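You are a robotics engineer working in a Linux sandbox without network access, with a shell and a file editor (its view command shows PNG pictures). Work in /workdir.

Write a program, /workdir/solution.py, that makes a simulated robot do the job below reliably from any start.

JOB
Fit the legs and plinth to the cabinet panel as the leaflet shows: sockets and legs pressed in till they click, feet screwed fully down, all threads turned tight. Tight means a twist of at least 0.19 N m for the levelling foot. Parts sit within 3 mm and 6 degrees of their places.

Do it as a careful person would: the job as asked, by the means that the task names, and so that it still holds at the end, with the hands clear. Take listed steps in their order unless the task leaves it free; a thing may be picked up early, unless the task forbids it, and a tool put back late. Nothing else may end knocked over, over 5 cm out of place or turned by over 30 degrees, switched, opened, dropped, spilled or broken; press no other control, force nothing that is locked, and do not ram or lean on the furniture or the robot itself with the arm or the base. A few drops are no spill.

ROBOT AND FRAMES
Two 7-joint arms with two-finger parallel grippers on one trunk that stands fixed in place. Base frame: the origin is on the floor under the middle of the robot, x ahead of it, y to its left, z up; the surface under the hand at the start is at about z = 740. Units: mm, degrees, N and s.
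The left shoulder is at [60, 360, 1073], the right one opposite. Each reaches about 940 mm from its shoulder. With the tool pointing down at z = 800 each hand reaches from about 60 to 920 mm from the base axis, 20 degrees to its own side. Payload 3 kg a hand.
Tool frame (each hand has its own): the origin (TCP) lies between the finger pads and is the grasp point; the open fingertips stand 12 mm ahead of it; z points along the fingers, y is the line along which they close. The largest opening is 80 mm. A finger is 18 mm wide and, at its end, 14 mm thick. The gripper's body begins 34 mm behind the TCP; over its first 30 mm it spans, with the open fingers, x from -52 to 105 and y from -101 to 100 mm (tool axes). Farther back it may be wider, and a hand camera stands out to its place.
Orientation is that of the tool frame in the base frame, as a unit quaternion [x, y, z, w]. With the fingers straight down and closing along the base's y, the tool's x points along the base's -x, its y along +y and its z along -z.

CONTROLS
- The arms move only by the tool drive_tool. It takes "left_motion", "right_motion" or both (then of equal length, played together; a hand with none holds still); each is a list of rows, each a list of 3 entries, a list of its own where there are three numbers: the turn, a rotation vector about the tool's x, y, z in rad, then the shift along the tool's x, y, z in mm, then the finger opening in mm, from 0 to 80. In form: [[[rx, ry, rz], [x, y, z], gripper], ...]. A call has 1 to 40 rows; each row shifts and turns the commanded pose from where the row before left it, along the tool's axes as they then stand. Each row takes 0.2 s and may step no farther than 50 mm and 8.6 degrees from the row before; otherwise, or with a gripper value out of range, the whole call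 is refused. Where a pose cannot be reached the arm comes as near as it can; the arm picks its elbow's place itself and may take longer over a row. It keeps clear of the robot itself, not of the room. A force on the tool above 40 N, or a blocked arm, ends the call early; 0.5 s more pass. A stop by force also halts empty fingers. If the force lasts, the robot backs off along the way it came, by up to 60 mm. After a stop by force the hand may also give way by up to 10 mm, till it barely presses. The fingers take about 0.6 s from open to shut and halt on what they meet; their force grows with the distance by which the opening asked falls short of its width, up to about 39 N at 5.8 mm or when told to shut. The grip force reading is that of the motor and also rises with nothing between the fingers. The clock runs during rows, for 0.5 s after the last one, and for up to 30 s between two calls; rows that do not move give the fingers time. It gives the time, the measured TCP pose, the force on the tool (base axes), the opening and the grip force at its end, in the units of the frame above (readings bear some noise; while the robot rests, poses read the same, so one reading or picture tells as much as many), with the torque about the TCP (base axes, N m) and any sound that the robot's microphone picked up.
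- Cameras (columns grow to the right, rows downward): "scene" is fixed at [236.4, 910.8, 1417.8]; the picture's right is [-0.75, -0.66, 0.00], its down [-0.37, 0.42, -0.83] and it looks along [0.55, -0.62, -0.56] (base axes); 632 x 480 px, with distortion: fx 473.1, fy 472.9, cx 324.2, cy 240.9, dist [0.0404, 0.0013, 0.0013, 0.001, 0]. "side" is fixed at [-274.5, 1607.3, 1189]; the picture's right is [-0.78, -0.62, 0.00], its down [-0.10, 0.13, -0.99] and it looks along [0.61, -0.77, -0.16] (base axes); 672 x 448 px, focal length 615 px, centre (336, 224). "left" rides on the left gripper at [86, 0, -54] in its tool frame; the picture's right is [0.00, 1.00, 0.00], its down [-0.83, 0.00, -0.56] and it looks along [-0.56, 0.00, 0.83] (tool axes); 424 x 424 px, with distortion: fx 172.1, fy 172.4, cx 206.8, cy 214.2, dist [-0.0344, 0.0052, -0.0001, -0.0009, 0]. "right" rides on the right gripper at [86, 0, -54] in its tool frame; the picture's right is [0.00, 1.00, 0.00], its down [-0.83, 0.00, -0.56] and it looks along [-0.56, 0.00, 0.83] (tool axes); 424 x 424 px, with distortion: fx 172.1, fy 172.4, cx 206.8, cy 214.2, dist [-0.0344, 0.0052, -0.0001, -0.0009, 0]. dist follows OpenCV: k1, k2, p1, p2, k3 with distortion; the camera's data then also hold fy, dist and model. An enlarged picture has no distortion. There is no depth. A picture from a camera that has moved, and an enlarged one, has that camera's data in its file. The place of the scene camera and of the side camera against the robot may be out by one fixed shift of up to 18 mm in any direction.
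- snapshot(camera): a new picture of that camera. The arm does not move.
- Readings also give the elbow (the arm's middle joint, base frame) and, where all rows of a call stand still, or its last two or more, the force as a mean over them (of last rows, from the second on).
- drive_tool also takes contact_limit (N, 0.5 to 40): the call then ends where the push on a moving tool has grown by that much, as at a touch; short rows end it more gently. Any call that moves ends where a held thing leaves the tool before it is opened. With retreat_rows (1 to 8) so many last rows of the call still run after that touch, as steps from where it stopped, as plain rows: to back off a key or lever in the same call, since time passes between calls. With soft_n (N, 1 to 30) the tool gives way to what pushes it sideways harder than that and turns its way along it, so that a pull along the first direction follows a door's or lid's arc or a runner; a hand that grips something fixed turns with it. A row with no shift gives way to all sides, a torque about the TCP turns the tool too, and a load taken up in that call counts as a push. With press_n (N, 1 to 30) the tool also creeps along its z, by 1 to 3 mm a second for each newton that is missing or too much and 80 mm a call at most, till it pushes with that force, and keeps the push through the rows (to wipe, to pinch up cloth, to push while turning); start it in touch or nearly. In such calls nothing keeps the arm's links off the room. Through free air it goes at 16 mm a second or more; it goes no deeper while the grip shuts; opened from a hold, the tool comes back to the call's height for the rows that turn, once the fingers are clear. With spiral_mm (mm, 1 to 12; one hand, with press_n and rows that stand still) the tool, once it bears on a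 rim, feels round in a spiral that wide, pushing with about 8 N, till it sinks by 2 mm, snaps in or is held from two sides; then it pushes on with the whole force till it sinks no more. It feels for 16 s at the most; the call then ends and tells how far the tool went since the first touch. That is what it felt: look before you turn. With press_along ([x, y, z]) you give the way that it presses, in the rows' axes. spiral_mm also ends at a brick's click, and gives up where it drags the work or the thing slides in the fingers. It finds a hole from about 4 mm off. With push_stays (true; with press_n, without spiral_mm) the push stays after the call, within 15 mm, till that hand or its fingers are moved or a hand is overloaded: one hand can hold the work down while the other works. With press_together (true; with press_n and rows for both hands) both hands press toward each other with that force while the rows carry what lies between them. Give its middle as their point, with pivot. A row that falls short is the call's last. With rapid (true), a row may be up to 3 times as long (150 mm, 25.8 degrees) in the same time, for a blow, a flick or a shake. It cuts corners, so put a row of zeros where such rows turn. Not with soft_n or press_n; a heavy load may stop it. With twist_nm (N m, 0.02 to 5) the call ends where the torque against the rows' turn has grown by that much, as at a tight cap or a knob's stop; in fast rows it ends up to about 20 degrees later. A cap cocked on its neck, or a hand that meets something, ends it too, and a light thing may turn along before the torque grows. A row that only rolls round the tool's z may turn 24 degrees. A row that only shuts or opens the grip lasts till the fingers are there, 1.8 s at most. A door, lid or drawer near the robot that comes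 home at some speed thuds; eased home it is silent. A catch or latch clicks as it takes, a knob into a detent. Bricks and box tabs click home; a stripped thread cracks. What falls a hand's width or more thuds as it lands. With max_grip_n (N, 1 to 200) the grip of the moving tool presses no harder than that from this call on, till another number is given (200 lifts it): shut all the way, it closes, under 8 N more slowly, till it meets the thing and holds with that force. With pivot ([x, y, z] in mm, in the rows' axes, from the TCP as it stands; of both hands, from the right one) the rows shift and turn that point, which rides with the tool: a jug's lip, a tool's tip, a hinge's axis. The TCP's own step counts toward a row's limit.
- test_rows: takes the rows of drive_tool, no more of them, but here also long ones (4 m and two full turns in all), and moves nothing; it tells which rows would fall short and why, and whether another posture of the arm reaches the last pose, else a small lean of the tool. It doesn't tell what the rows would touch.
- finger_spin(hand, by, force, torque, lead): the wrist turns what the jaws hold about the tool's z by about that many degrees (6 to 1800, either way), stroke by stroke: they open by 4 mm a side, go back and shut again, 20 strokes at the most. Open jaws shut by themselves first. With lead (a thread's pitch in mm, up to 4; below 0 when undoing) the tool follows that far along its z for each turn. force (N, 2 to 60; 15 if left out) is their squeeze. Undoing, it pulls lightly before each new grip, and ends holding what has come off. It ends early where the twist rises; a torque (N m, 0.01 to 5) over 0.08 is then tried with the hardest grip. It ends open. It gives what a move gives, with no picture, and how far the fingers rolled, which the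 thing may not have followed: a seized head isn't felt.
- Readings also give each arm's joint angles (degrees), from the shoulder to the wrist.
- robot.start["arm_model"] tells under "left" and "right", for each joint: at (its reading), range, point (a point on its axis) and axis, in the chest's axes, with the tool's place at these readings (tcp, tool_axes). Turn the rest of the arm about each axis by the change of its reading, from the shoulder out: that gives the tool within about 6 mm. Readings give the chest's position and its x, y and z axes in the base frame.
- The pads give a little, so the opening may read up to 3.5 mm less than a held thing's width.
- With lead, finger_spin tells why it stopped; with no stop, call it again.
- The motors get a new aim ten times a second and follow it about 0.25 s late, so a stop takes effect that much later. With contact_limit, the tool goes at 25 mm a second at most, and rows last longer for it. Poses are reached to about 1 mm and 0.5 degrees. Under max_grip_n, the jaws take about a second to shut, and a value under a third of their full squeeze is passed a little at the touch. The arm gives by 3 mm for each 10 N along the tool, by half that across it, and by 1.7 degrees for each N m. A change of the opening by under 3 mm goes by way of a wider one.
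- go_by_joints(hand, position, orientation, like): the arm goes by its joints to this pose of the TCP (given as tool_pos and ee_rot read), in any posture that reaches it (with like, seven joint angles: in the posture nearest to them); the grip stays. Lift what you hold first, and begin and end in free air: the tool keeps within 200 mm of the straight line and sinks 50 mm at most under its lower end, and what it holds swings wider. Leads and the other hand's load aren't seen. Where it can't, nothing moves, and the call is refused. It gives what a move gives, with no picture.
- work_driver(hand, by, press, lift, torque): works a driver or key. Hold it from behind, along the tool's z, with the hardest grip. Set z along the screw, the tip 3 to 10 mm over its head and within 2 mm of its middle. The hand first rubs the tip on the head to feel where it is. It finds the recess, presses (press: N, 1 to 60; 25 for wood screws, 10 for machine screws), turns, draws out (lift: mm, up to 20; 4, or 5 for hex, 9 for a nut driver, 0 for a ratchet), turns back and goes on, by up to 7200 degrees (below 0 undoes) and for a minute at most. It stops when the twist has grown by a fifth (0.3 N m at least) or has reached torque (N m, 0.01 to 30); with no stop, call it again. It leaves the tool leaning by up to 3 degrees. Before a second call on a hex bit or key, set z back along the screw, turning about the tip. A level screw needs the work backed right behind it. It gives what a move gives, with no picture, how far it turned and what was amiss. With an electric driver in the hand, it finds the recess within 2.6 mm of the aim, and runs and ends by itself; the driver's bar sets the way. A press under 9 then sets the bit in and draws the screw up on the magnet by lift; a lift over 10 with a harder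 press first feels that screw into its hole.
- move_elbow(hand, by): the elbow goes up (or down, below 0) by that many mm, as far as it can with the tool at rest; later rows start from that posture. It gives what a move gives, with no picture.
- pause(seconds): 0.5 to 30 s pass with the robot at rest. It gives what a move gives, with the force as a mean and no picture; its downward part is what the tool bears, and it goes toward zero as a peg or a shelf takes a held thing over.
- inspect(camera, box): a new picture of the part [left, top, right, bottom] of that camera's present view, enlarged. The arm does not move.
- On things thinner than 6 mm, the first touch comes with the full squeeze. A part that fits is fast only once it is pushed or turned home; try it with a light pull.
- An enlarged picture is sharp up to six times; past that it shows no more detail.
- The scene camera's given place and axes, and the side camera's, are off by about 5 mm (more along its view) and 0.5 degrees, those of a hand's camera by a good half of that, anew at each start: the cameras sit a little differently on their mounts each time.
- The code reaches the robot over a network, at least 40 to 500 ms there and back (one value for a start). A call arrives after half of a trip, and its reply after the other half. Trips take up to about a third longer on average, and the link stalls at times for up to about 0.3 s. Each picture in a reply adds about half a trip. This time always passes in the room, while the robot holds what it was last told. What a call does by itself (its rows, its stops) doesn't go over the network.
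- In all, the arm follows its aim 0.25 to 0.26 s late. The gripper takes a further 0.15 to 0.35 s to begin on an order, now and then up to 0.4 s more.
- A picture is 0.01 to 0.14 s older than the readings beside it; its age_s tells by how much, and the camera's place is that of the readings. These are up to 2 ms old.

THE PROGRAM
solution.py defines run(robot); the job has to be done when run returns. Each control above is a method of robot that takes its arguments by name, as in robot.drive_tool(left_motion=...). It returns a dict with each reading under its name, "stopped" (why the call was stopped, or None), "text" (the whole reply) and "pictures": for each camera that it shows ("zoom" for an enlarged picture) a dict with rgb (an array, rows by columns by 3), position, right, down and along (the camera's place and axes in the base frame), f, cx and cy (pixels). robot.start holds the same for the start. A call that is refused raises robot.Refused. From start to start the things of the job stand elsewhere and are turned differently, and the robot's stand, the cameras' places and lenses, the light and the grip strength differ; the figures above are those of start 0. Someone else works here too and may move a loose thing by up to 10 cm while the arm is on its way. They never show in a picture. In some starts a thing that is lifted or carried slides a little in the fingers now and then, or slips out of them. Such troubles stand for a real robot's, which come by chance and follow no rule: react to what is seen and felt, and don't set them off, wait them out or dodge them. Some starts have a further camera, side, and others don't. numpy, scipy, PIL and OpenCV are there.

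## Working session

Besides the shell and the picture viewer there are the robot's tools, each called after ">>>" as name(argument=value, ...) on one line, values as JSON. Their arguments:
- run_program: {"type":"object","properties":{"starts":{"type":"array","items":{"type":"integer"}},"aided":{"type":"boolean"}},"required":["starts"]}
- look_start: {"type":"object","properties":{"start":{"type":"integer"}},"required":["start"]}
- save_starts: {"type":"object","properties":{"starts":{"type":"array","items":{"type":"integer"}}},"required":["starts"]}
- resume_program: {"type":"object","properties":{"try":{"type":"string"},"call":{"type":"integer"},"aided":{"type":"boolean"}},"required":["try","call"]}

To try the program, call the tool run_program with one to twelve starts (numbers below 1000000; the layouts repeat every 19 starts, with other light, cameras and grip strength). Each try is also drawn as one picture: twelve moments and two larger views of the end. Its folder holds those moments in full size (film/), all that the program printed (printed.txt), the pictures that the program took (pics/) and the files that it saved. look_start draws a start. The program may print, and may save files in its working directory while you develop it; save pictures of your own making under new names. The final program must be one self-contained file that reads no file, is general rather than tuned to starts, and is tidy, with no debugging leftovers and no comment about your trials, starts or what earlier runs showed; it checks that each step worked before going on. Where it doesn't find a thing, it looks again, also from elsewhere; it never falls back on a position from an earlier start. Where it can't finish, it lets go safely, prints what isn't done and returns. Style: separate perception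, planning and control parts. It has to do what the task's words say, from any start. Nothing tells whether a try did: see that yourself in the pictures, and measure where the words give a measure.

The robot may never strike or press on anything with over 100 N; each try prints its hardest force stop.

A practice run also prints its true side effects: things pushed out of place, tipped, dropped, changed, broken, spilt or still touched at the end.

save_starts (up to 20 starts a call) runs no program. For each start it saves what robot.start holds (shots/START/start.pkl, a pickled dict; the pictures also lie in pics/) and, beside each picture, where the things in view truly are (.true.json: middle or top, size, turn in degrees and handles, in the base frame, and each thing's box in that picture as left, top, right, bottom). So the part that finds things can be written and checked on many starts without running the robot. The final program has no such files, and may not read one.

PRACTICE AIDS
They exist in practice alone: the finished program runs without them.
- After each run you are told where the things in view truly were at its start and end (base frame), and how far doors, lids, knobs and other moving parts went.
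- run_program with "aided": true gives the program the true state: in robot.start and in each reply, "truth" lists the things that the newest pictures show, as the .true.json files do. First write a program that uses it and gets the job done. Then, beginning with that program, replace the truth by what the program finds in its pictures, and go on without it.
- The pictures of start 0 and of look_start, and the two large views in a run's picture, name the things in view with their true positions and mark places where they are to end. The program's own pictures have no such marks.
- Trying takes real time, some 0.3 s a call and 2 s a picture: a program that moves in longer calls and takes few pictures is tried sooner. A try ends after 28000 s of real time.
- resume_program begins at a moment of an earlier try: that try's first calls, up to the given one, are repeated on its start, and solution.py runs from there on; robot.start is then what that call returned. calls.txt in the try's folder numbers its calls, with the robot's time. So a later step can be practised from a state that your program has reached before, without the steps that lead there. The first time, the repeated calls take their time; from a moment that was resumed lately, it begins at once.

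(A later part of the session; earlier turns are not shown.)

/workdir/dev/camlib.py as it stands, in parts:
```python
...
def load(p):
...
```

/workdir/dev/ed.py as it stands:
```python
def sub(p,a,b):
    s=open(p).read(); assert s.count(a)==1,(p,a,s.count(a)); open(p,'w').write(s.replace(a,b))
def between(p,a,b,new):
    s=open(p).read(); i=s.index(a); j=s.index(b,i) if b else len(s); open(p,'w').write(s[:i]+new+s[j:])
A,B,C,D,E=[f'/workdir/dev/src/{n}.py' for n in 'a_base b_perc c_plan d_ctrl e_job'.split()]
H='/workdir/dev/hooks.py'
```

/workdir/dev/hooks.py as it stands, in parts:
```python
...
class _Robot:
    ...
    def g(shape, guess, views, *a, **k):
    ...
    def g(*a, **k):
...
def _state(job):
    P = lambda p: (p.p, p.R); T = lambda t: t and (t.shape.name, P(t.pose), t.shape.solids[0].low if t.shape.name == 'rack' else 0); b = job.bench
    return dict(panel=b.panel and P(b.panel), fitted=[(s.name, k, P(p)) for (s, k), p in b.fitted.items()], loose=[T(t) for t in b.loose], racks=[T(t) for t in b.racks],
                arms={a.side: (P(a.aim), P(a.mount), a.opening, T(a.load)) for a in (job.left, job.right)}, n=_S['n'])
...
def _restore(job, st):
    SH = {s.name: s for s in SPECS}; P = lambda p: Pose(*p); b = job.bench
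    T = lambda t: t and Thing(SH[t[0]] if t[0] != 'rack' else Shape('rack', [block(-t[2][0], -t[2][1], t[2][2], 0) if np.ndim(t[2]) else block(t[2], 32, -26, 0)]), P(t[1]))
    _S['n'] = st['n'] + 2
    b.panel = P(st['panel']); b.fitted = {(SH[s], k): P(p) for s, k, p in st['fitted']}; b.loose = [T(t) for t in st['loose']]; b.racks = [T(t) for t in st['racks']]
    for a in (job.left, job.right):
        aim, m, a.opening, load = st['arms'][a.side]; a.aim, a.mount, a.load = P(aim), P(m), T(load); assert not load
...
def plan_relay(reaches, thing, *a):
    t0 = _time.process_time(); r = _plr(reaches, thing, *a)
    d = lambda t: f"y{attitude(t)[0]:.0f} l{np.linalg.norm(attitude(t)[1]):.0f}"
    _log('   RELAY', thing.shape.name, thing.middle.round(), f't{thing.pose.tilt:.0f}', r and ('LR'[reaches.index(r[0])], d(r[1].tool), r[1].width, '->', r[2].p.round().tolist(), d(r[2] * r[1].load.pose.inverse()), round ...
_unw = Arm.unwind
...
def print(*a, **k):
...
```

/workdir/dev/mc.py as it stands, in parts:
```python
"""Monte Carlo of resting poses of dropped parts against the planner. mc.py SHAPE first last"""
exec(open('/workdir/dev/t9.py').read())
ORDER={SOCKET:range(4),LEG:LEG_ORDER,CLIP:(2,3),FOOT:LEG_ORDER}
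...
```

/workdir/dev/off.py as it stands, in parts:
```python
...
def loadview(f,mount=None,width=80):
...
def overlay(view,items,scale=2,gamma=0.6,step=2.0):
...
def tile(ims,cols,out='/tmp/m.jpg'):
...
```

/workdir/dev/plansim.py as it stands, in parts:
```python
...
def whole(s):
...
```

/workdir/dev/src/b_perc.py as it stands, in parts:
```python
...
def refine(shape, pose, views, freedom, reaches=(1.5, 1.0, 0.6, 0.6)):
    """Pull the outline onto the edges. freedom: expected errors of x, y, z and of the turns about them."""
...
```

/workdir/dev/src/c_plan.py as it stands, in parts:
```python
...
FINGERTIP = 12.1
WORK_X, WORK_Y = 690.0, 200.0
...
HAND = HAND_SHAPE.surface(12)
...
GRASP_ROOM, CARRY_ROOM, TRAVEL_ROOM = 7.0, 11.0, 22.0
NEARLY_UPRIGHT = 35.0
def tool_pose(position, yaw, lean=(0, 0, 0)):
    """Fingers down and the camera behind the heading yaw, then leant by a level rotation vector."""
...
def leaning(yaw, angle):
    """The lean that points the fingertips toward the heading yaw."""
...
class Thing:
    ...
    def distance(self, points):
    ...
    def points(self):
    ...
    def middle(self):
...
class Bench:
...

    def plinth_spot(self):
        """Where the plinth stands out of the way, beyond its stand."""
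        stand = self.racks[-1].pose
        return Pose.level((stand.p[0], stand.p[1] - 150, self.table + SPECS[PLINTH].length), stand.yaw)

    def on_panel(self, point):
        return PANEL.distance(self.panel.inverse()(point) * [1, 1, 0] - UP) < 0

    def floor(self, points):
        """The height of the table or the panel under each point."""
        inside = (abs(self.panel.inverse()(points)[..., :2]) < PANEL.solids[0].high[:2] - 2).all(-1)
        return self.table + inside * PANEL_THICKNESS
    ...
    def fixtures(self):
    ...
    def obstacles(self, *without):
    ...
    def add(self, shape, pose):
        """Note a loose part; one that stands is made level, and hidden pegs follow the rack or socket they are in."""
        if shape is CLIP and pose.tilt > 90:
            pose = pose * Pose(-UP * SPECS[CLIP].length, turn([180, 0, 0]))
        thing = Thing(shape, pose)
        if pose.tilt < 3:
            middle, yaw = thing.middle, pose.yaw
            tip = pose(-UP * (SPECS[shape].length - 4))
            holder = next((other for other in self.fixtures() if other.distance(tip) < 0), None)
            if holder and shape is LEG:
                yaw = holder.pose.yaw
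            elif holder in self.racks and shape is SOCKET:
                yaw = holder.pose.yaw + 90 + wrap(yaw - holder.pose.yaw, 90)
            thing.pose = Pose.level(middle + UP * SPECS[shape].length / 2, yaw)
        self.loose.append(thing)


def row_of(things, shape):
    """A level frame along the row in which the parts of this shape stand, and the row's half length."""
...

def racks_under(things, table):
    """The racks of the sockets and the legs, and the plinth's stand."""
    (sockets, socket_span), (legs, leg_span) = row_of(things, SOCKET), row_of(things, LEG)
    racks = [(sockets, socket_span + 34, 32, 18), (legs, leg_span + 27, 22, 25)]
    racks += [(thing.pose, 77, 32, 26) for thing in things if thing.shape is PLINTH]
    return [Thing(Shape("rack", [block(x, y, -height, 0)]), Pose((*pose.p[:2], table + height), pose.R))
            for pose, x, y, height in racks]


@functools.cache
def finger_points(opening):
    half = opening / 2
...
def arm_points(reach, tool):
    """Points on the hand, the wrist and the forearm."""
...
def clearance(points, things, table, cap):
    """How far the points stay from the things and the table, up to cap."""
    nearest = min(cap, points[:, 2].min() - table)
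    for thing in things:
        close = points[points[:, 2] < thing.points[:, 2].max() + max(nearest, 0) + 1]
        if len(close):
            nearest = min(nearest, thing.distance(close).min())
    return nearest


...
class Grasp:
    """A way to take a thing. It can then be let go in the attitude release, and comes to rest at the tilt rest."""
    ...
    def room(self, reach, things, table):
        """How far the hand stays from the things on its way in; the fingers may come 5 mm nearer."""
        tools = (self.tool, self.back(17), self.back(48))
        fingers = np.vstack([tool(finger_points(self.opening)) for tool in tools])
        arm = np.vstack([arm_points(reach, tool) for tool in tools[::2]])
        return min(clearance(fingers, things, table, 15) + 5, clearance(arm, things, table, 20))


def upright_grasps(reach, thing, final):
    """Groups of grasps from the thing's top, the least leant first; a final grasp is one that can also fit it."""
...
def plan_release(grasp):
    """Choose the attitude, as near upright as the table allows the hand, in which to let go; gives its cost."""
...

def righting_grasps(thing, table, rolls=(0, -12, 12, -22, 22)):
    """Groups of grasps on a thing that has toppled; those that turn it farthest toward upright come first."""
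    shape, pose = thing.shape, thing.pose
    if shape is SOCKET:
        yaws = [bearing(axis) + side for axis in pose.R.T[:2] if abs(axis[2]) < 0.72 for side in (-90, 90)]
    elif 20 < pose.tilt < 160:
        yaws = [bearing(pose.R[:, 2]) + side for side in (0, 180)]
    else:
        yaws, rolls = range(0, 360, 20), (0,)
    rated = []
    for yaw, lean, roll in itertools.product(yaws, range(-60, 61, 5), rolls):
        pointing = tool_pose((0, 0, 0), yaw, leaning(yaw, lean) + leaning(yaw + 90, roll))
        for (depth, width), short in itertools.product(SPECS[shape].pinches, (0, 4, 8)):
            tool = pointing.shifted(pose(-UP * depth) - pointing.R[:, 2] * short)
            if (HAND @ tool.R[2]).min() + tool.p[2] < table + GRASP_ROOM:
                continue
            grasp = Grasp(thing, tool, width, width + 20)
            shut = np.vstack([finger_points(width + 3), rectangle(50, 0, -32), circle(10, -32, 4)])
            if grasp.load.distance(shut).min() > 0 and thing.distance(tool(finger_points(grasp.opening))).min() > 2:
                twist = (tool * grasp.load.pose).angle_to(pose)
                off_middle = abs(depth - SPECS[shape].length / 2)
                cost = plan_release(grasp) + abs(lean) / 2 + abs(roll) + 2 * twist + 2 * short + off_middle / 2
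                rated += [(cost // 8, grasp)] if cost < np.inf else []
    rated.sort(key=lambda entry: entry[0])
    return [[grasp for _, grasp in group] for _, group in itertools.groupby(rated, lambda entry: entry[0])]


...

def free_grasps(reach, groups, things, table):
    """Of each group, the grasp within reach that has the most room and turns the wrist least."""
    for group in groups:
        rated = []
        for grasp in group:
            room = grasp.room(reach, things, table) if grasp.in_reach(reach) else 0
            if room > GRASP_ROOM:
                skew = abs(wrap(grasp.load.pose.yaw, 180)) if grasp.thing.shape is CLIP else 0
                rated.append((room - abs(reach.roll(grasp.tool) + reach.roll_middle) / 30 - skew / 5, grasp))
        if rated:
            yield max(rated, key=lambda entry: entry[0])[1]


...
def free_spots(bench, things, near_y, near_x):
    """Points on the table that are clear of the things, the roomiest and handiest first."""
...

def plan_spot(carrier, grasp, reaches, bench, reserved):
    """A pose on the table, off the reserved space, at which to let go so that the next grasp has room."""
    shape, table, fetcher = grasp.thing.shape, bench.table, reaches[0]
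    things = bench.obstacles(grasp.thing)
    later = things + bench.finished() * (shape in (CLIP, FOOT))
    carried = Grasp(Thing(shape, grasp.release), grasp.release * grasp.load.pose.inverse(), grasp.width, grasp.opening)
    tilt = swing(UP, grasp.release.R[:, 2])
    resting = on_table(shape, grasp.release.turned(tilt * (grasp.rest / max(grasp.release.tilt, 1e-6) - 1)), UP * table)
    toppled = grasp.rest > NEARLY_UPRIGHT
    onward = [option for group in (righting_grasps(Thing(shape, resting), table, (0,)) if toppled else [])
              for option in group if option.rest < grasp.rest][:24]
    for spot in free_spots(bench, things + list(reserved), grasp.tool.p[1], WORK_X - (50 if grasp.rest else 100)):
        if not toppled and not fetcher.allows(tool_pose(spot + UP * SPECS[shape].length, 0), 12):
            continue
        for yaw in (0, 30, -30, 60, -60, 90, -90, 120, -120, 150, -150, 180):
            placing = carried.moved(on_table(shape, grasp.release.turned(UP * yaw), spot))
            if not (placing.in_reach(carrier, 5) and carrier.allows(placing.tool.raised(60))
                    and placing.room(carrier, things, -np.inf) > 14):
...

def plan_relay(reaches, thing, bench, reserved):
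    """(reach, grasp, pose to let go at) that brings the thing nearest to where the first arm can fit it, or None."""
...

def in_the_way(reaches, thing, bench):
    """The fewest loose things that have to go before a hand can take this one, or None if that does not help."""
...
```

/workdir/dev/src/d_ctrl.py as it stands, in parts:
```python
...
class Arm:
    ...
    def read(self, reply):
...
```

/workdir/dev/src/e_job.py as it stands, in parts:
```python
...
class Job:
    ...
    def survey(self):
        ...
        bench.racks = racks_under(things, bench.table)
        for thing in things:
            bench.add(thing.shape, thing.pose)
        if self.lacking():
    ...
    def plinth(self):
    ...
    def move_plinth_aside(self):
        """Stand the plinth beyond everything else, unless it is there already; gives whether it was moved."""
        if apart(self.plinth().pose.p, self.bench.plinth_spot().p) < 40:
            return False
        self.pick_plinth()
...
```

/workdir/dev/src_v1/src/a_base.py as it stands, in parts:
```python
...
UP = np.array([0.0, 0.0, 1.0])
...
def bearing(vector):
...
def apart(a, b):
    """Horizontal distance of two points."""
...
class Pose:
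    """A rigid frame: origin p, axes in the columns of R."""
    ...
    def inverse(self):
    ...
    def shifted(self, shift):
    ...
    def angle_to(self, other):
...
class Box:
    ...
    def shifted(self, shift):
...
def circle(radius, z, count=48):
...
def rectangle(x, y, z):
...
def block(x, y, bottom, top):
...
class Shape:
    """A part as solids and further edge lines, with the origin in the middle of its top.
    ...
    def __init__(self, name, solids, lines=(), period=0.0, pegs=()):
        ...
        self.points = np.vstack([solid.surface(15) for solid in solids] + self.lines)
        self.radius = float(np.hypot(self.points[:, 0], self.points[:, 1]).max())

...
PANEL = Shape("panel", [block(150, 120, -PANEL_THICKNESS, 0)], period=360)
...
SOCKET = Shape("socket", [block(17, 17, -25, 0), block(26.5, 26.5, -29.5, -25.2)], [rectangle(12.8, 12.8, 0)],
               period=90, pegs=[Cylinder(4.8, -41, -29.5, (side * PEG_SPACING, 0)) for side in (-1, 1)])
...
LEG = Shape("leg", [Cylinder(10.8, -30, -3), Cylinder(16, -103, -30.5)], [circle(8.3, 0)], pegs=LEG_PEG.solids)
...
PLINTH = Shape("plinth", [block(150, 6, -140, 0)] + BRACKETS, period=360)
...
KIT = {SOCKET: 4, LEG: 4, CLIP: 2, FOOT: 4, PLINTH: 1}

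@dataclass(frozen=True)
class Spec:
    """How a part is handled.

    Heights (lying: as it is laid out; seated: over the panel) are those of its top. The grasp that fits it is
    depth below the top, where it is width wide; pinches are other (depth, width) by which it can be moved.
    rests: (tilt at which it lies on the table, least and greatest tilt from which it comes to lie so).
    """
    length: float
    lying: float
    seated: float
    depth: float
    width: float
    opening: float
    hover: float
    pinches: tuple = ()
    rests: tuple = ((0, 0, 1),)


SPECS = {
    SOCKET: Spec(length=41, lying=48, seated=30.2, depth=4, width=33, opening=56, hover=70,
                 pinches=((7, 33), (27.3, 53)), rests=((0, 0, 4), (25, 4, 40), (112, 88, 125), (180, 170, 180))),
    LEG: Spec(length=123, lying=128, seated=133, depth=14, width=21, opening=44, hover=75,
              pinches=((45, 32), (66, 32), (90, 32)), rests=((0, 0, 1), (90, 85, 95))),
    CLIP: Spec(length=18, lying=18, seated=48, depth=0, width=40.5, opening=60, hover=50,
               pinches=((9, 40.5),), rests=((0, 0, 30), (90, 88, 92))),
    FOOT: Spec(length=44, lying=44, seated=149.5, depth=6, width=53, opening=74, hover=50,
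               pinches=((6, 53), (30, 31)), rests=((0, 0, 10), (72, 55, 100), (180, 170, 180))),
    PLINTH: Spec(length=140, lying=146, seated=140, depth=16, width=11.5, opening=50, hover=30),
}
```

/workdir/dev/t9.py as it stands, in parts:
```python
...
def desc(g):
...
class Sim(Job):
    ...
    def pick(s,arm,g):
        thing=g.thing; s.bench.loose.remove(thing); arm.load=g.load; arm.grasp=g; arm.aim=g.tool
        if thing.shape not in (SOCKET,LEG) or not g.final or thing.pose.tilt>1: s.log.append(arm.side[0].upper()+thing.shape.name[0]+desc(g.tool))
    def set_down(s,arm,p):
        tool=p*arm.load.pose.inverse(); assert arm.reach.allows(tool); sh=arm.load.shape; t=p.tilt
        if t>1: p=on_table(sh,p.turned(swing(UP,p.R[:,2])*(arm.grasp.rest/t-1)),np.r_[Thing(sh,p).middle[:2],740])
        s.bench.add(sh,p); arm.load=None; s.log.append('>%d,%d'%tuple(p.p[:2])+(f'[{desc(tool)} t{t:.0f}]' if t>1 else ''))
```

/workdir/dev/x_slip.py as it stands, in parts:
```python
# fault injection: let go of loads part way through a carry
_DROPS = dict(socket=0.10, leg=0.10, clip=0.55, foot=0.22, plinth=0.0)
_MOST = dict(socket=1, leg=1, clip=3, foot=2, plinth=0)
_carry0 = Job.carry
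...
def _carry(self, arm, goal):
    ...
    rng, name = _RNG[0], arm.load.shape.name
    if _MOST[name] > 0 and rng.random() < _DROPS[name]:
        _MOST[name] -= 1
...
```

View /tmp/m.jpg

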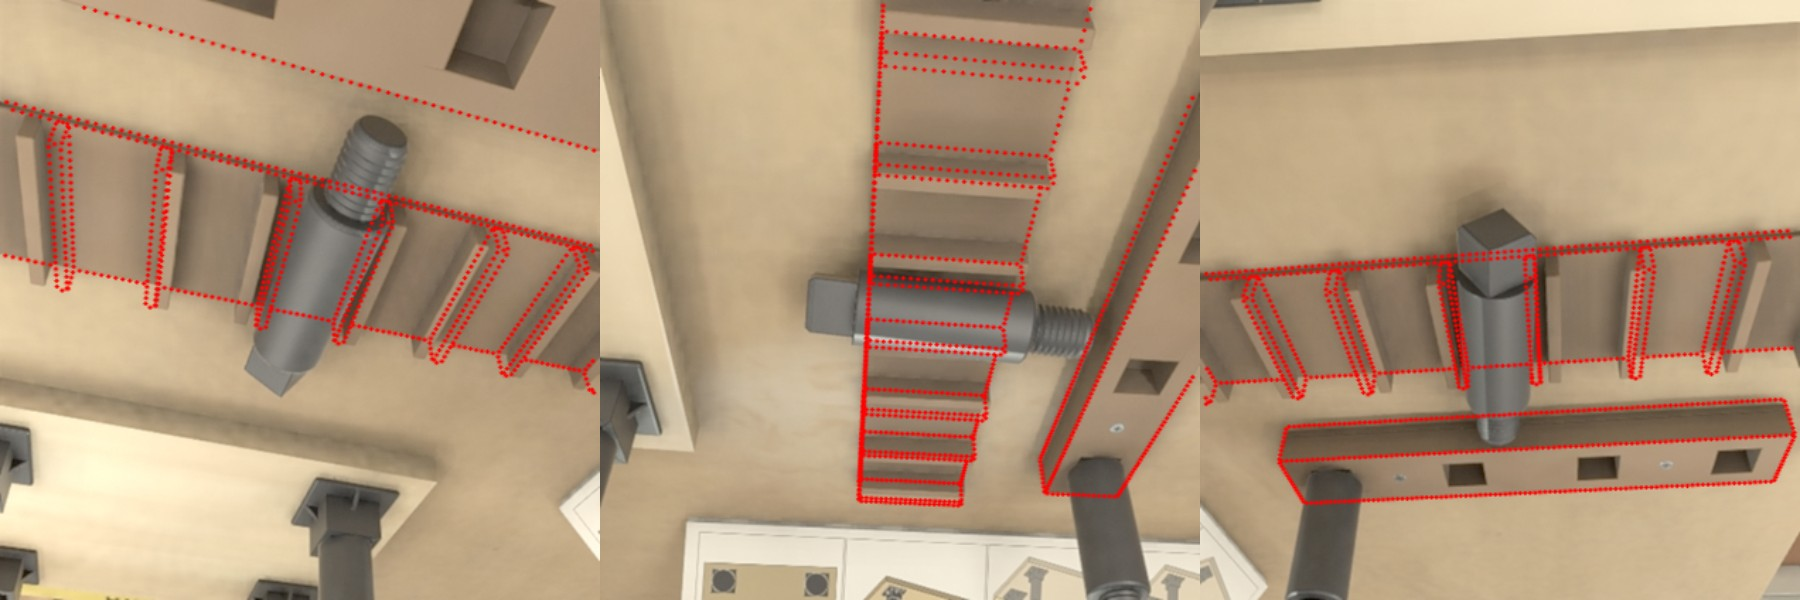

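```bash
cd /workdir; cat > /tmp/v.py <<'EOF'
exec(open('/workdir/dev/off.py').read())
r='runs/034_start1009/pics/'
V=[loadview(r+f'{n}_zoom.png') for n in (405,407,409)]
for v in V: v.screens=[]
res=[]
for off in (15,16,17,18):
  for th in (2,2.5,3):
    for h in (16,18,20):
      for w in (28,30,32):
        S=Shape('r',[block(126+off+th,w,0,3)]+[block(th,w,3,h).shifted((x+s*off,0,0)) for x in (-126,-42,42,126) for s in (-1,1)])
        q=[refine(S,Pose((738,430,739.5)),[v],(2,2,1,0,0,1),(3,2,1)) for v in V]
        res.append((np.mean([x[1] for x in q]),off,th,h,w,S,q))
res.sort(key=lambda e:-e[0])
for e in res[:5]: print(e[:5],[p.p for p,_ in e[6]])
tile([cv2.resize(overlay(v,[(res[0][5],p)],1,step=3),(500,500)) for v,(p,_) in zip(V,res[0][6])],3)
EOF
python /tmp/v.py
```

```text
(np.float64(0.5273405356839714), 17, 2.5, 18, 32) [array([735.72, 431.11, 740.32]), array([735.23, 429.82, 739.13]), array([736.68, 428.52, 740.61])]
(np.float64(0.5197889255329016), 17, 3, 16, 32) [array([735.82, 431.88, 741.63]), array([735.25, 429.74, 740.67]), array([736.74, 427.36, 742.09])]
(np.float64(0.4984448233824695), 17, 3, 18, 32) [array([735.84, 430.81, 739.84]), array([735.16, 429.81, 738.99]), array([736.78, 428.59, 740.52])]
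(np.float64(0.48354469616797796), 17, 2.5, 16, 32) [array([735.74, 431.75, 741.45]), array([734.95, 429.74, 740.87]), array([736.64, 427.67, 741.76])]
(np.float64(0.4244711354361894), 17, 2.5, 20, 32) [array([735.65, 430.1 , 738.77]), array([740.11, 429.79, 737.31]), array([736.74, 429.85, 739.09])]
```

View /tmp/m.jpg

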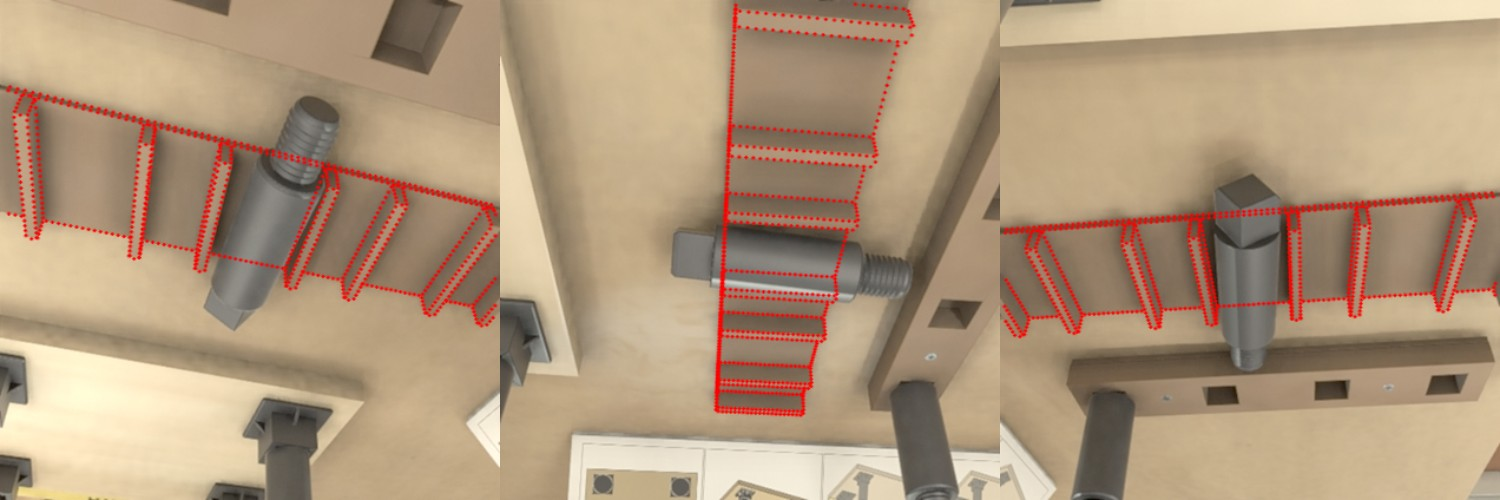

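```bash
cd /workdir; python - <<'EOF'
exec(open('dev/ed.py').read())
between(C,"def racks_under(","@functools.cache",'''def racks_under(things, table):
    """The ribbed rack of the sockets, the rack of the legs, and the plinth's stand."""
    (sockets, socket_span), (legs, leg_span) = row_of(things, SOCKET), row_of(things, LEG)
    ribs = [block(3.5, 32, 0, 18).shifted((x + side, 0, 0))
            for x in np.linspace(-socket_span, socket_span, KIT[SOCKET]) for side in (-17, 17)]
    racks = [(sockets, [block(socket_span + 22, 32, 0, 4)] + ribs), (legs, [block(leg_span + 27, 22, 0, 25)])]
    racks += [(thing.pose, [block(77, 32, 0, 26)]) for thing in things if thing.shape is PLINTH]
    return [Thing(Shape("rack", solids), Pose((*pose.p[:2], table), pose.R)) for pose, solids in racks]


''')
sub(C,'''            tip = pose(-UP * (SPECS[shape].length - 4))
            holder = next((other for other in self.fixtures() if other.distance(tip) < 0), None)
''','''            tip = pose(-UP * SPECS[shape].length)
            holder = next((other for other in self.fixtures() if other.distance(tip) < 6), None)
''')
between(C,"    for thing in things:\n        close =","    return nearest",'''    low, high = points.min(0), points.max(0)
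    for thing in things:
        corners, margin = thing.pose(thing.shape.whole.corners), max(nearest, 0) + 1
        least, most = corners.min(0) - margin, corners.max(0) + margin
        if (least < high).all() and (low < most).all():
            close = points[((points > least) & (points < most)).all(1)]
            nearest = thing.distance(close).min(initial=nearest)
''')
sub(A,'''        self.radius = float(''','''        self.corners = np.array(list(itertools.product(*zip(self.points.min(0), self.points.max(0)))))
        self.radius = float(''')
sub(C,'''        fingers = np.vstack([tool(finger_points(self.opening)) for tool in tools])
        arm = np.vstack([arm_points(reach, tool) for tool in tools[::2]])
        return min(clearance(fingers, things, table, 15) + 5, clearance(arm, things, table, 20))
''','''        room = clearance(np.vstack([tool(finger_points(self.opening)) for tool in tools]), things, table, 15) + 5
        if room > GRASP_ROOM:
            room = clearance(np.vstack([arm_points(reach, tool) for tool in tools[::2]]), things, table, room)
        return room
''')
between(C,"def righting_grasps(","def free_grasps(",'''@dataclass(frozen=True)
class Style:
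    """The ways to come at a part that has toppled; short is how far the TCP stays from its axis."""
    leans: range
    rolls: tuple
    shorts: tuple
    play: float


PLAIN = Style(range(-60, 61, 5), rolls=(0,), shorts=(0, 4, 8), play=20)
ROOMY = Style(range(-60, 61, 5), rolls=(0, -12, 12, -22, 22), shorts=(0, 4, 8), play=20)
CRAMPED = Style(range(-45, 46, 9), rolls=(0, -10, 10, -20, 20, -30, 30), shorts=(0, 7, 11, 14, 17), play=9)


def righting_grasps(thing, table, style):
    """Groups of grasps on a thing that has toppled; those that turn it farthest toward upright come first."""
    shape, pose, rolls = thing.shape, thing.pose, style.rolls
    if shape is SOCKET:
        yaws = [bearing(axis) + side for axis in pose.R.T[:2] if abs(axis[2]) < 0.72 for side in (-90, 90)]
    elif 20 < pose.tilt < 160:
        yaws = [bearing(pose.R[:, 2]) + side for side in (0, 180)]
    else:
        yaws, rolls = range(0, 360, 20), (0,)
    rated = []
    for yaw, lean, roll in itertools.product(yaws, style.leans, rolls):
        pointing = tool_pose((0, 0, 0), yaw, leaning(yaw, lean) + leaning(yaw + 90, roll))
        for (depth, width), short in itertools.product(SPECS[shape].pinches, style.shorts):
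            tool = pointing.shifted(pose(-UP * depth) - pointing.R[:, 2] * short)
            if (HAND @ tool.R[2]).min() + tool.p[2] < table + GRASP_ROOM or short > FINGERTIP + width / 6:
                continue
            grasp = Grasp(thing, tool, width, width + style.play)
            shut = np.vstack([finger_points(width + 3), rectangle(50, 0, -32), circle(10, -32, 4)])
            if grasp.load.distance(shut).min() > 0 and thing.distance(tool(finger_points(grasp.opening))).min() > 2:
                twist = (tool * grasp.load.pose).angle_to(pose)
                off_middle = abs(depth - SPECS[shape].length / 2)
                cost = plan_release(grasp) + abs(lean) / 2 + abs(roll) + 2 * twist + 2 * short + off_middle / 2
                rated += [(cost // 8, grasp)] if cost < np.inf else []
    rated.sort(key=lambda entry: entry[0])
    return [[grasp for _, grasp in group] for _, group in itertools.groupby(rated, lambda entry: entry[0])]


def grasp_groups(reach, thing, table, final, style=ROOMY):
    if final:
        return upright_grasps(reach, thing, True) if thing.pose.tilt < NEARLY_UPRIGHT else []
    return upright_grasps(reach, thing, False) if thing.pose.tilt < 1 else righting_grasps(thing, table, style)


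''')
sub(C,"righting_grasps(Thing(shape, resting), table, (0,))","righting_grasps(Thing(shape, resting), table, PLAIN)")
between(C,"def plan_relay(","def in_the_way(",'''def plan_relay(reaches, thing, bench, reserved, style=ROOMY):
    """(reach, grasp, pose to let go at) that brings the thing nearest to where the first arm can fit it, or None."""
    things, plans = bench.obstacles(thing), []
    for reach, final in ((reaches[0], True), (reaches[1], False), (reaches[0], False)):
        groups = grasp_groups(reach, thing, bench.table, final, style)
        for grasp in itertools.islice(free_grasps(reach, groups, things, bench.table), 3):
            placed = plan_spot(reach, grasp, reaches, bench, reserved)
            if placed:
                plans.append((reach, grasp, placed))
                break
        if plans and plans[-1][1].rest == 0:
            break
    if not plans and style is ROOMY and thing.pose.tilt >= 1:
        return plan_relay(reaches, thing, bench, reserved, CRAMPED)
    return min(plans, key=lambda plan: plan[1].rest, default=None)


''')
sub(A,"pinches=((45, 32), (66, 32), (90, 32))","pinches=((14, 21), (45, 32), (56, 32), (66, 32), (78, 32), (90, 32))")
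sub(H,"""T = lambda t: t and (t.shape.name, P(t.pose), t.shape.solids[0].low if t.shape.name == 'rack' else 0)""","""T = lambda t: t and (t.shape.name, P(t.pose), [(s.low, s.high) for s in t.shape.solids] if t.shape.name == 'rack' else 0)""")
sub(H,"""Shape('rack', [block(-t[2][0], -t[2][1], t[2][2], 0) if np.ndim(t[2]) else block(t[2], 32, -26, 0)])""","""Shape('rack', [Box(*s) for s in t[2]] if isinstance(t[2], list) else [block(-t[2][0], -t[2][1], t[2][2], 0)])""")
sub('/workdir/dev/t9.py',"""s.log.append(arm.side[0].upper()+thing.shape.name[0]+desc(g.tool))""","""s.log.append(arm.side[0].upper()+thing.shape.name[0]+desc(g.tool)+(f'(C w{g.width} s{np.linalg.norm((thing.pose.inverse()*g.tool).p[:2]):.0f})' if g.opening-g.width<12 else ''))""")
EOF
export OMP_NUM_THREADS=1 OPENBLAS_NUM_THREADS=1; F=$(grep FAIL /tmp/leg0.txt | cut -d' ' -f1); echo $F; time timeout 570 python dev/mc.py leg try $F 2>&1 | cut -c1-170
```

```text
1 2 4 7 8 10 15 25 27 28 30 32 39 43 44 48 51 52 53 56 57
1 ok [845, 206, 771] tilt104 ax42 n3 Ll-138/0(C w32 s16) >621,808[-18/14 t90] Ll-18/25 >590,790[132/64 t1] 53s
2 ok [721, 357, 756] tilt90 ax168 n1 Ll-12/12 >639,682[-12/0 t90] Ll-12/25 >650,668 23s
4 ok [735, 350, 756] tilt90 ax19 n2 Ll-161/13(C w32 s14) >711,730[-101/9 t90] Ll-101/25 >630,670 44s
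7 ok [624, 257, 774] tilt90 ax-119 n1 Ll-119/10 >701,608[-89/10 t90] Ll-89/40 >650,670 28s
8 FAIL [524, 128, 756] tilt90 ax89 n2 Rl89/20(C w32 s17) >730,-383[-61/0 t90] Rp-0/0 >732,-360 108s
10 ok [749, 488, 756] tilt90 ax-2 n1 Ll-2/20(C w32 s17) >666,738[-122/0 t90] Ll-122/35 >690,790 31s
15 ok [575, 342, 756] tilt90 ax-14 n1 Ll-14/10(C w32 s14) >715,729[76/0 t90] Ll-104/25 >630,670[106/64 t1] 31s
25 ok [735, 484, 756] tilt90 ax-9 n2 Ll-9/20(C w32 s17) >742,732[-69/0 t90] Ll111/25 >590,748 30s
27 ok [703, 363, 756] tilt90 ax-161 n4 Ll19/0 >673,829[-41/0 t90] Ll-41/25 >590,750[109/64 t1] 17s
28 FAIL [562, 196, 774] tilt90 ax30 n2 Rl30/0 >730,-383[-60/0 t90] Rp-0/0 >732,-360 112s
30 ok [644, 347, 756] tilt90 ax-162 n4 Ll18/12 >680,728[-72/0 t90] Ll108/40 >630,670 19s
32 ok [675, 354, 756] tilt90 ax-158 n1 Ll22/12 >662,621[52/0 t90] Ll52/25 >650,689 18s
39 ok [715, 361, 756] tilt90 ax-158 n1 Ll-158/25 >681,741[-128/25 t90] Ll-128/35 >590,790 20s
43 ok [733, 479, 756] tilt90 ax1 n2 Ll1/20(C w32 s17) >721,728[-89/0 t90] Ll91/25 >589,790[121/64 t1] 30s
44 ok [735, 481, 756] tilt90 ax177 n2 Ll-3/20(C w32 s17) >658,793[-3/0 t90] Ll-3/25 >590,790[117/64 t1] 28s
48 ok [727, 359, 756] tilt90 ax-155 n4 Ll25/0 >649,825[-35/0 t90] Ll-35/25 >590,769 18s
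51 ok [719, 492, 756] tilt90 ax1 n3 Ll1/20(C w32 s17) >699,731[91/0 t90] Ll91/30 >650,690 47s
52 ok [667, 368, 756] tilt90 ax-167 n1 Ll13/0 >654,628[43/0 t90] Ll43/25 >650,668 16s
53 ok [689, 344, 756] tilt90 ax172 n1 Ll-8/29(C w32 s15) >650,670 18s
56 ok [796, 572, 756] tilt90 ax-6 n3 Ll-6/20(C w32 s17) >706,731[84/0 t90] Ll-96/25 >630,669 45s
57 ok [741, 372, 756] tilt90 ax-7 n4 Ll173/0 >707,731[-97/0 t90] Ll-97/25 >650,670 16s
real	6m27.349s
user	11m25.980s
sys	0m0.572s
```

```bash
cd /workdir; python - <<'EOF'
exec(open('dev/ed.py').read())
between(C,"    def plinth_spot(self):","    def on_panel(",'''    def plinth_spot(self):
        """Where the plinth can stand out of the way beyond its stand; on the stand if there is no such place."""
        stand = self.racks[-1].pose
        others = [thing for thing in self.loose if thing.shape is not PLINTH]
        for way in (150, 180, 210, 240, 120):
            spot = stand.shifted((0, -way, SPECS[PLINTH].length))
            if clearance(spot(PLINTH.points), others, -np.inf, 40) > 30:
                return spot
        return None

''')
sub(C,"beyond its stand; on the stand if there is no such place.","beyond its stand, or None.")
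sub(E,'''        if apart(self.plinth().pose.p, self.bench.plinth_spot().p) < 40:
''','''        if apart(self.plinth().pose.p, self.bench.racks[-1].pose.p) > 80 or not self.bench.plinth_spot():
''')
between(C,"def plan_spot(","    shape, table, fetcher",'''def panel_spots(bench, things):
    """Points along the middle of the panel that are clear of the things."""
    others = [thing for thing in things if thing.shape is not PANEL]
    spots = bench.panel([(0, y, 0) for y in (-10, 30, -50, 65)])
    return [spot for spot in spots if clearance(spot[None] + UP * 5, others, -np.inf, 65) > 60]


def plan_spot(carrier, grasp, reaches, bench, reserved):
    """A pose, off the reserved space, at which to let go so that the next grasp has room.

    With nothing reserved the part is wanted next, and may wait on the panel if the table is full.
    """
''')
sub(C,'''    for spot in free_spots(bench, things + list(reserved), grasp.tool.p[1], WORK_X - (50 if grasp.rest else 100)):
''','''    spots = free_spots(bench, things + list(reserved), grasp.tool.p[1], WORK_X - (50 if grasp.rest else 100))
    for spot in spots + ([] if reserved else panel_spots(bench, things)):
''')
sub('/workdir/dev/t9.py',"np.r_[Thing(sh,p).middle[:2],740]","np.r_[Thing(sh,p).middle[:2],s.bench.floor(Thing(sh,p).middle)]")
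EOF
export OMP_NUM_THREADS=1 OPENBLAS_NUM_THREADS=1; time timeout 570 python dev/mc.py leg try 8 28 2>&1 | cut -c1-250
```

```text
8 ok [524, 128, 756] tilt90 ax89 n2 Rl89/20(C w32 s17) >730,-383[-61/0 t90] Rl-61/40 >690,130 37s
28 ok [562, 196, 774] tilt90 ax30 n2 Rl30/0 >730,-383[-60/0 t90] Rl-60/40 >690,130 29s
real	0m38.659s
user	1m5.092s
sys	0m0.290s
```

```bash
cd /workdir; python - <<'EOF'
s=open('dev/x_slip.py').read()
s=s.replace("dict(socket=0.10, leg=0.10, clip=0.55, foot=0.22, plinth=0.0)","dict(socket=0, leg=0.45, clip=0, foot=0, plinth=0.0)").replace("dict(socket=1, leg=1, clip=3, foot=2, plinth=0)","dict(socket=0, leg=5, clip=0, foot=0, plinth=0)")
s=s.replace("if _MOST[name] > 0 and","if arm.grasp.final and _MOST[name] > 0 and")
open('dev/x_legs.py','w').write(s)
s+='''
_rg0 = righting_grasps
def righting_grasps(thing, table, style):
    if style is ROOMY and thing.middle[1] < 590: style = Style(range(-18, 19, 9), rolls=(0, -10, 10, -20, 20), shorts=(14, 17), play=9)
    return _rg0(thing, table, style)
'''
open('dev/x_shallow.py','w').write(s)
exec(open('dev/ed.py').read())
sub(H,"d(r[1].tool), r[1].width, '->'","d(r[1].tool), r[1].width, f'play{r[1].opening - r[1].width} s{np.linalg.norm((thing.pose.inverse() * r[1].tool).p[:2]):.0f}', '->'")
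EOF
python dev/build.py "stop=clip 3" extra=dev/x_shallow.py
```

```text
(no output)
```

>>> run_program(starts=[150,151,152,153], aided=true)

```text
start 150: the program ran to its end; ended at 808 s after 405 calls; force stops 0; side effects: none; picture: runs/037_start150/film.png
truly, at the start (base frame, mm): cabinet bottom panel middle [762.0, 203.0, 749.0], turned -107.0 degrees; plinth clip middle [746.0, -109.0, 749.0], turned -90.0 degrees; plinth clip middle [593.0, -96.0, 749.0], turned -104.0 degrees; cabinet plinth middle [732.0, -207.0, 816.0], turned -90.0 degrees; leg socket middle [611.0, 430.0, 767.0], turned -90.0 degrees; leg tube middle [613.0, 530.0, 806.0], turned -90.0 degrees; levelling foot middle [680.0, -20.0, 762.0], turned -89.0 degrees; leg socket middle [695.0, 430.0, 767.0], turned -90.0 degrees; leg tube middle [689.0, 530.0, 806.0], turned -90.0 degrees; levelling foot middle [678.0, -142.0, 762.0], turned -96.0 degrees; leg socket middle [779.0, 430.0, 767.0], turned -90.0 degrees; leg tube middle [765.0, 530.0, 806.0], turned -90.0 degrees; levelling foot middle [833.0, -30.0, 762.0], turned -101.0 degrees; leg socket middle [863.0, 430.0, 767.0], turned -90.0 degrees; leg tube middle [841.0, 530.0, 806.0], turned -90.0 degrees; levelling foot middle [877.0, -125.0, 762.0], turned -85.0 degrees
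truly, at the end (base frame, mm): cabinet bottom panel middle [694.0, 190.0, 749.0], turned 178.0 degrees; plinth clip middle [746.0, -109.0, 749.0], turned -90.0 degrees; plinth clip middle [593.0, -96.0, 749.0], turned -104.0 degrees; cabinet plinth middle [732.0, -207.0, 816.0], turned -90.0 degrees; leg socket middle [587.0, 133.0, 768.0], turned 178.0 degrees; leg tube middle [797.0, 124.0, 830.0], turned -92.0 degrees; levelling foot middle [680.0, -20.0, 762.0], turned -89.0 degrees; leg socket middle [803.0, 266.0, 768.0], turned 178.0 degrees; leg tube middle [803.0, 266.0, 830.0], turned -91.0 degrees; levelling foot middle [678.0, -142.0, 762.0], turned -96.0 degrees; leg socket middle [593.0, 275.0, 768.0], turned 178.0 degrees; leg tube middle [586.0, 133.0, 830.0], turned -92.0 degrees; levelling foot middle [833.0, -30.0, 762.0], turned -101.0 degrees; leg socket middle [797.0, 124.0, 768.0], turned 178.0 degrees; leg tube middle [593.0, 275.0, 830.0], turned -92.0 degrees; levelling foot middle [877.0, -125.0, 762.0], turned -85.0 degrees
leg 3: the leg was let go
leg 3: the leg was let go
leg 3: the leg was let go
All parts are fitted.

start 151: the program ran to its end; ended at 1046 s after 433 calls; force stops 0; side effects: none; picture: runs/037_start151/film.png
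truly, at the start (base frame, mm): cabinet bottom panel middle [748.0, 188.0, 749.0], turned -81.0 degrees; plinth clip middle [619.0, -47.0, 749.0], turned -96.0 degrees; plinth clip middle [579.0, -147.0, 749.0], turned -98.0 degrees; cabinet plinth middle [732.0, -207.0, 816.0], turned -90.0 degrees; leg socket middle [611.0, 430.0, 767.0], turned -90.0 degrees; leg tube middle [613.0, 530.0, 806.0], turned -90.0 degrees; levelling foot middle [708.0, -34.0, 762.0], turned -72.0 degrees; leg socket middle [695.0, 430.0, 767.0], turned -90.0 degrees; leg tube middle [689.0, 530.0, 806.0], turned -90.0 degrees; levelling foot middle [690.0, -122.0, 762.0], turned -99.0 degrees; leg socket middle [779.0, 430.0, 767.0], turned -90.0 degrees; leg tube middle [765.0, 530.0, 806.0], turned -90.0 degrees; levelling foot middle [823.0, -27.0, 762.0], turned -86.0 degrees; leg socket middle [863.0, 430.0, 767.0], turned -90.0 degrees; leg tube middle [841.0, 530.0, 806.0], turned -90.0 degrees; levelling foot middle [789.0, -122.0, 762.0], turned -66.0 degrees
truly, at the end (base frame, mm): cabinet bottom panel middle [686.0, 195.0, 749.0], turned -180.0 degrees; plinth clip middle [619.0, -47.0, 749.0], turned -96.0 degrees; plinth clip middle [579.0, -147.0, 749.0], turned -98.0 degrees; cabinet plinth middle [732.0, -207.0, 816.0], turned -90.0 degrees; leg socket middle [791.0, 134.0, 767.0], turned 0.0 degrees; leg tube middle [652.0, 664.0, 801.0], turned -83.0 degrees; levelling foot middle [708.0, -34.0, 762.0], turned -72.0 degrees; leg socket middle [791.0, 276.0, 768.0], turned -180.0 degrees; leg tube middle [689.0, 530.0, 806.0], turned -90.0 degrees; levelling foot middle [690.0, -122.0, 762.0], turned -99.0 degrees; leg socket middle [581.0, 274.0, 768.0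], turned -180.0 degrees; leg tube middle [765.0, 530.0, 806.0], turned -90.0 degrees; levelling foot middle [823.0, -27.0, 762.0], turned -86.0 degrees; leg socket middle [582.0, 132.0, 768.0], turned -180.0 degrees; leg tube middle [841.0, 530.0, 806.0], turned -90.0 degrees; levelling foot middle [789.0, -122.0, 762.0], turned -66.0 degrees
socket 4: the socket slipped out of the fingers
leg 3: the leg was let go
leg 3: the leg slipped out of the fingers
leg 3: the leg was let go
leg 3: the leg was let go
leg 3: the leg was let go
leg 3: the left arm did not get through
Not done: leg 3, leg 1, leg 4, leg 2

start 152: the program ran to its end; ended at 1019 s after 395 calls; force stops 0; side effects: none; picture: runs/037_start152/film.png
truly, at the start (base frame, mm): cabinet bottom panel middle [765.0, 187.0, 749.0], turned -80.0 degrees; plinth clip middle [579.0, -23.0, 749.0], turned -91.0 degrees; plinth clip middle [586.0, -149.0, 749.0], turned -93.0 degrees; cabinet plinth middle [732.0, -207.0, 816.0], turned -90.0 degrees; leg socket middle [611.0, 430.0, 767.0], turned -90.0 degrees; leg tube middle [613.0, 530.0, 806.0], turned -90.0 degrees; levelling foot middle [697.0, -37.0, 762.0], turned -77.0 degrees; leg socket middle [695.0, 430.0, 767.0], turned -90.0 degrees; leg tube middle [689.0, 530.0, 806.0], turned -90.0 degrees; levelling foot middle [711.0, -141.0, 762.0], turned -85.0 degrees; leg socket middle [779.0, 430.0, 767.0], turned -90.0 degrees; leg tube middle [765.0, 530.0, 806.0], turned -90.0 degrees; levelling foot middle [842.0, -39.0, 762.0], turned -101.0 degrees; leg socket middle [863.0, 430.0, 767.0], turned -90.0 degrees; leg tube middle [841.0, 530.0, 806.0], turned -90.0 degrees; levelling foot middle [821.0, -125.0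, 762.0], turned -77.0 degrees
truly, at the end (base frame, mm): cabinet bottom panel middle [692.0, 195.0, 749.0], turned 180.0 degrees; plinth clip middle [579.0, -23.0, 749.0], turned -91.0 degrees; plinth clip middle [586.0, -149.0, 749.0], turned -93.0 degrees; cabinet plinth middle [732.0, -357.0, 810.0], turned -90.0 degrees; leg socket middle [587.0, 275.0, 768.0], turned 0.0 degrees; leg tube middle [797.0, 133.0, 830.0], turned -90.0 degrees; levelling foot middle [697.0, -37.0, 762.0], turned -77.0 degrees; leg socket middle [797.0, 275.0, 768.0], turned 180.0 degrees; leg tube middle [797.0, 275.0, 830.0], turned -89.0 degrees; levelling foot middle [711.0, -141.0, 762.0], turned -85.0 degrees; leg socket middle [797.0, 133.0, 768.0], turned 180.0 degrees; leg tube middle [772.0, 222.0, 774.0], turned -139.0 degrees; levelling foot middle [842.0, -39.0, 762.0], turned -101.0 degrees; leg socket middle [587.0, 133.0, 768.0], turned 180.0 degrees; leg tube middle [587.0, 133.0, 830.0], turned -90.0 degrees; levelling foot middle [821.0, -125.0, 762.0], turned -77.0 degrees
leg 4: the leg was let go
leg 2: no leg can be brought within reach
leg 2: no leg can be brought within reach
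leg 2: no leg can be brought within reach
leg 2: no leg can be brought within reach
leg 2: no leg can be brought within reach
leg 2: no leg can be brought within reach
Not done: leg 2

start 153: the program ran to its end; ended at 765 s after 334 calls; force stops 0; side effects: none; picture: runs/037_start153/film.png
truly, at the start (base frame, mm): cabinet bottom panel middle [797.0, 197.0, 749.0], turned -83.0 degrees; plinth clip middle [588.0, -37.0, 749.0], turned -70.0 degrees; plinth clip middle [590.0, -133.0, 749.0], turned -101.0 degrees; cabinet plinth middle [732.0, -207.0, 816.0], turned -90.0 degrees; leg socket middle [611.0, 430.0, 767.0], turned -90.0 degrees; leg tube middle [613.0, 530.0, 806.0], turned -90.0 degrees; levelling foot middle [594.0, 101.0, 762.0], turned -82.0 degrees; leg socket middle [695.0, 430.0, 767.0], turned -90.0 degrees; leg tube middle [689.0, 530.0, 806.0], turned -90.0 degrees; levelling foot middle [687.0, -21.0, 762.0], turned -90.0 degrees; leg socket middle [779.0, 430.0, 767.0], turned -90.0 degrees; leg tube middle [765.0, 530.0, 806.0], turned -90.0 degrees; levelling foot middle [816.0, -23.0, 762.0], turned -88.0 degrees; leg socket middle [863.0, 430.0, 767.0], turned -90.0 degrees; leg tube middle [841.0, 530.0, 806.0], turned -90.0 degrees; levelling foot middle [898.0, -105.0, 762.0], turned -127.0 degrees
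truly, at the end (base frame, mm): cabinet bottom panel middle [696.0, 204.0, 749.0], turned -175.0 degrees; plinth clip middle [588.0, -37.0, 749.0], turned -70.0 degrees; plinth clip middle [590.0, -133.0, 749.0], turned -101.0 degrees; cabinet plinth middle [732.0, -207.0, 816.0], turned -90.0 degrees; leg socket middle [584.0, 275.0, 768.0], turned 5.0 degrees; leg tube middle [806.0, 151.0, 830.0], turned -85.0 degrees; levelling foot middle [630.0, 672.0, 762.0], turned -82.0 degrees; leg socket middle [794.0, 292.0, 768.0], turned -175.0 degrees; leg tube middle [794.0, 292.0, 830.0], turned -86.0 degrees; levelling foot middle [687.0, -21.0, 762.0], turned -90.0 degrees; leg socket middle [806.0, 151.0, 768.0], turned -175.0 degrees; leg tube middle [597.0, 133.0, 830.0], turned -86.0 degrees; levelling foot middle [816.0, -23.0, 762.0], turned -88.0 degrees; leg socket middle [596.0, 133.0, 768.0], turned -175.0 degrees; leg tube middle [584.0, 274.0, 830.0], turned -85.0 degrees; levelling foot middle [898.0, -105.0, 762.0], turned -127.0 degrees
leg 1: the leg was let go
All parts are fitted.
```

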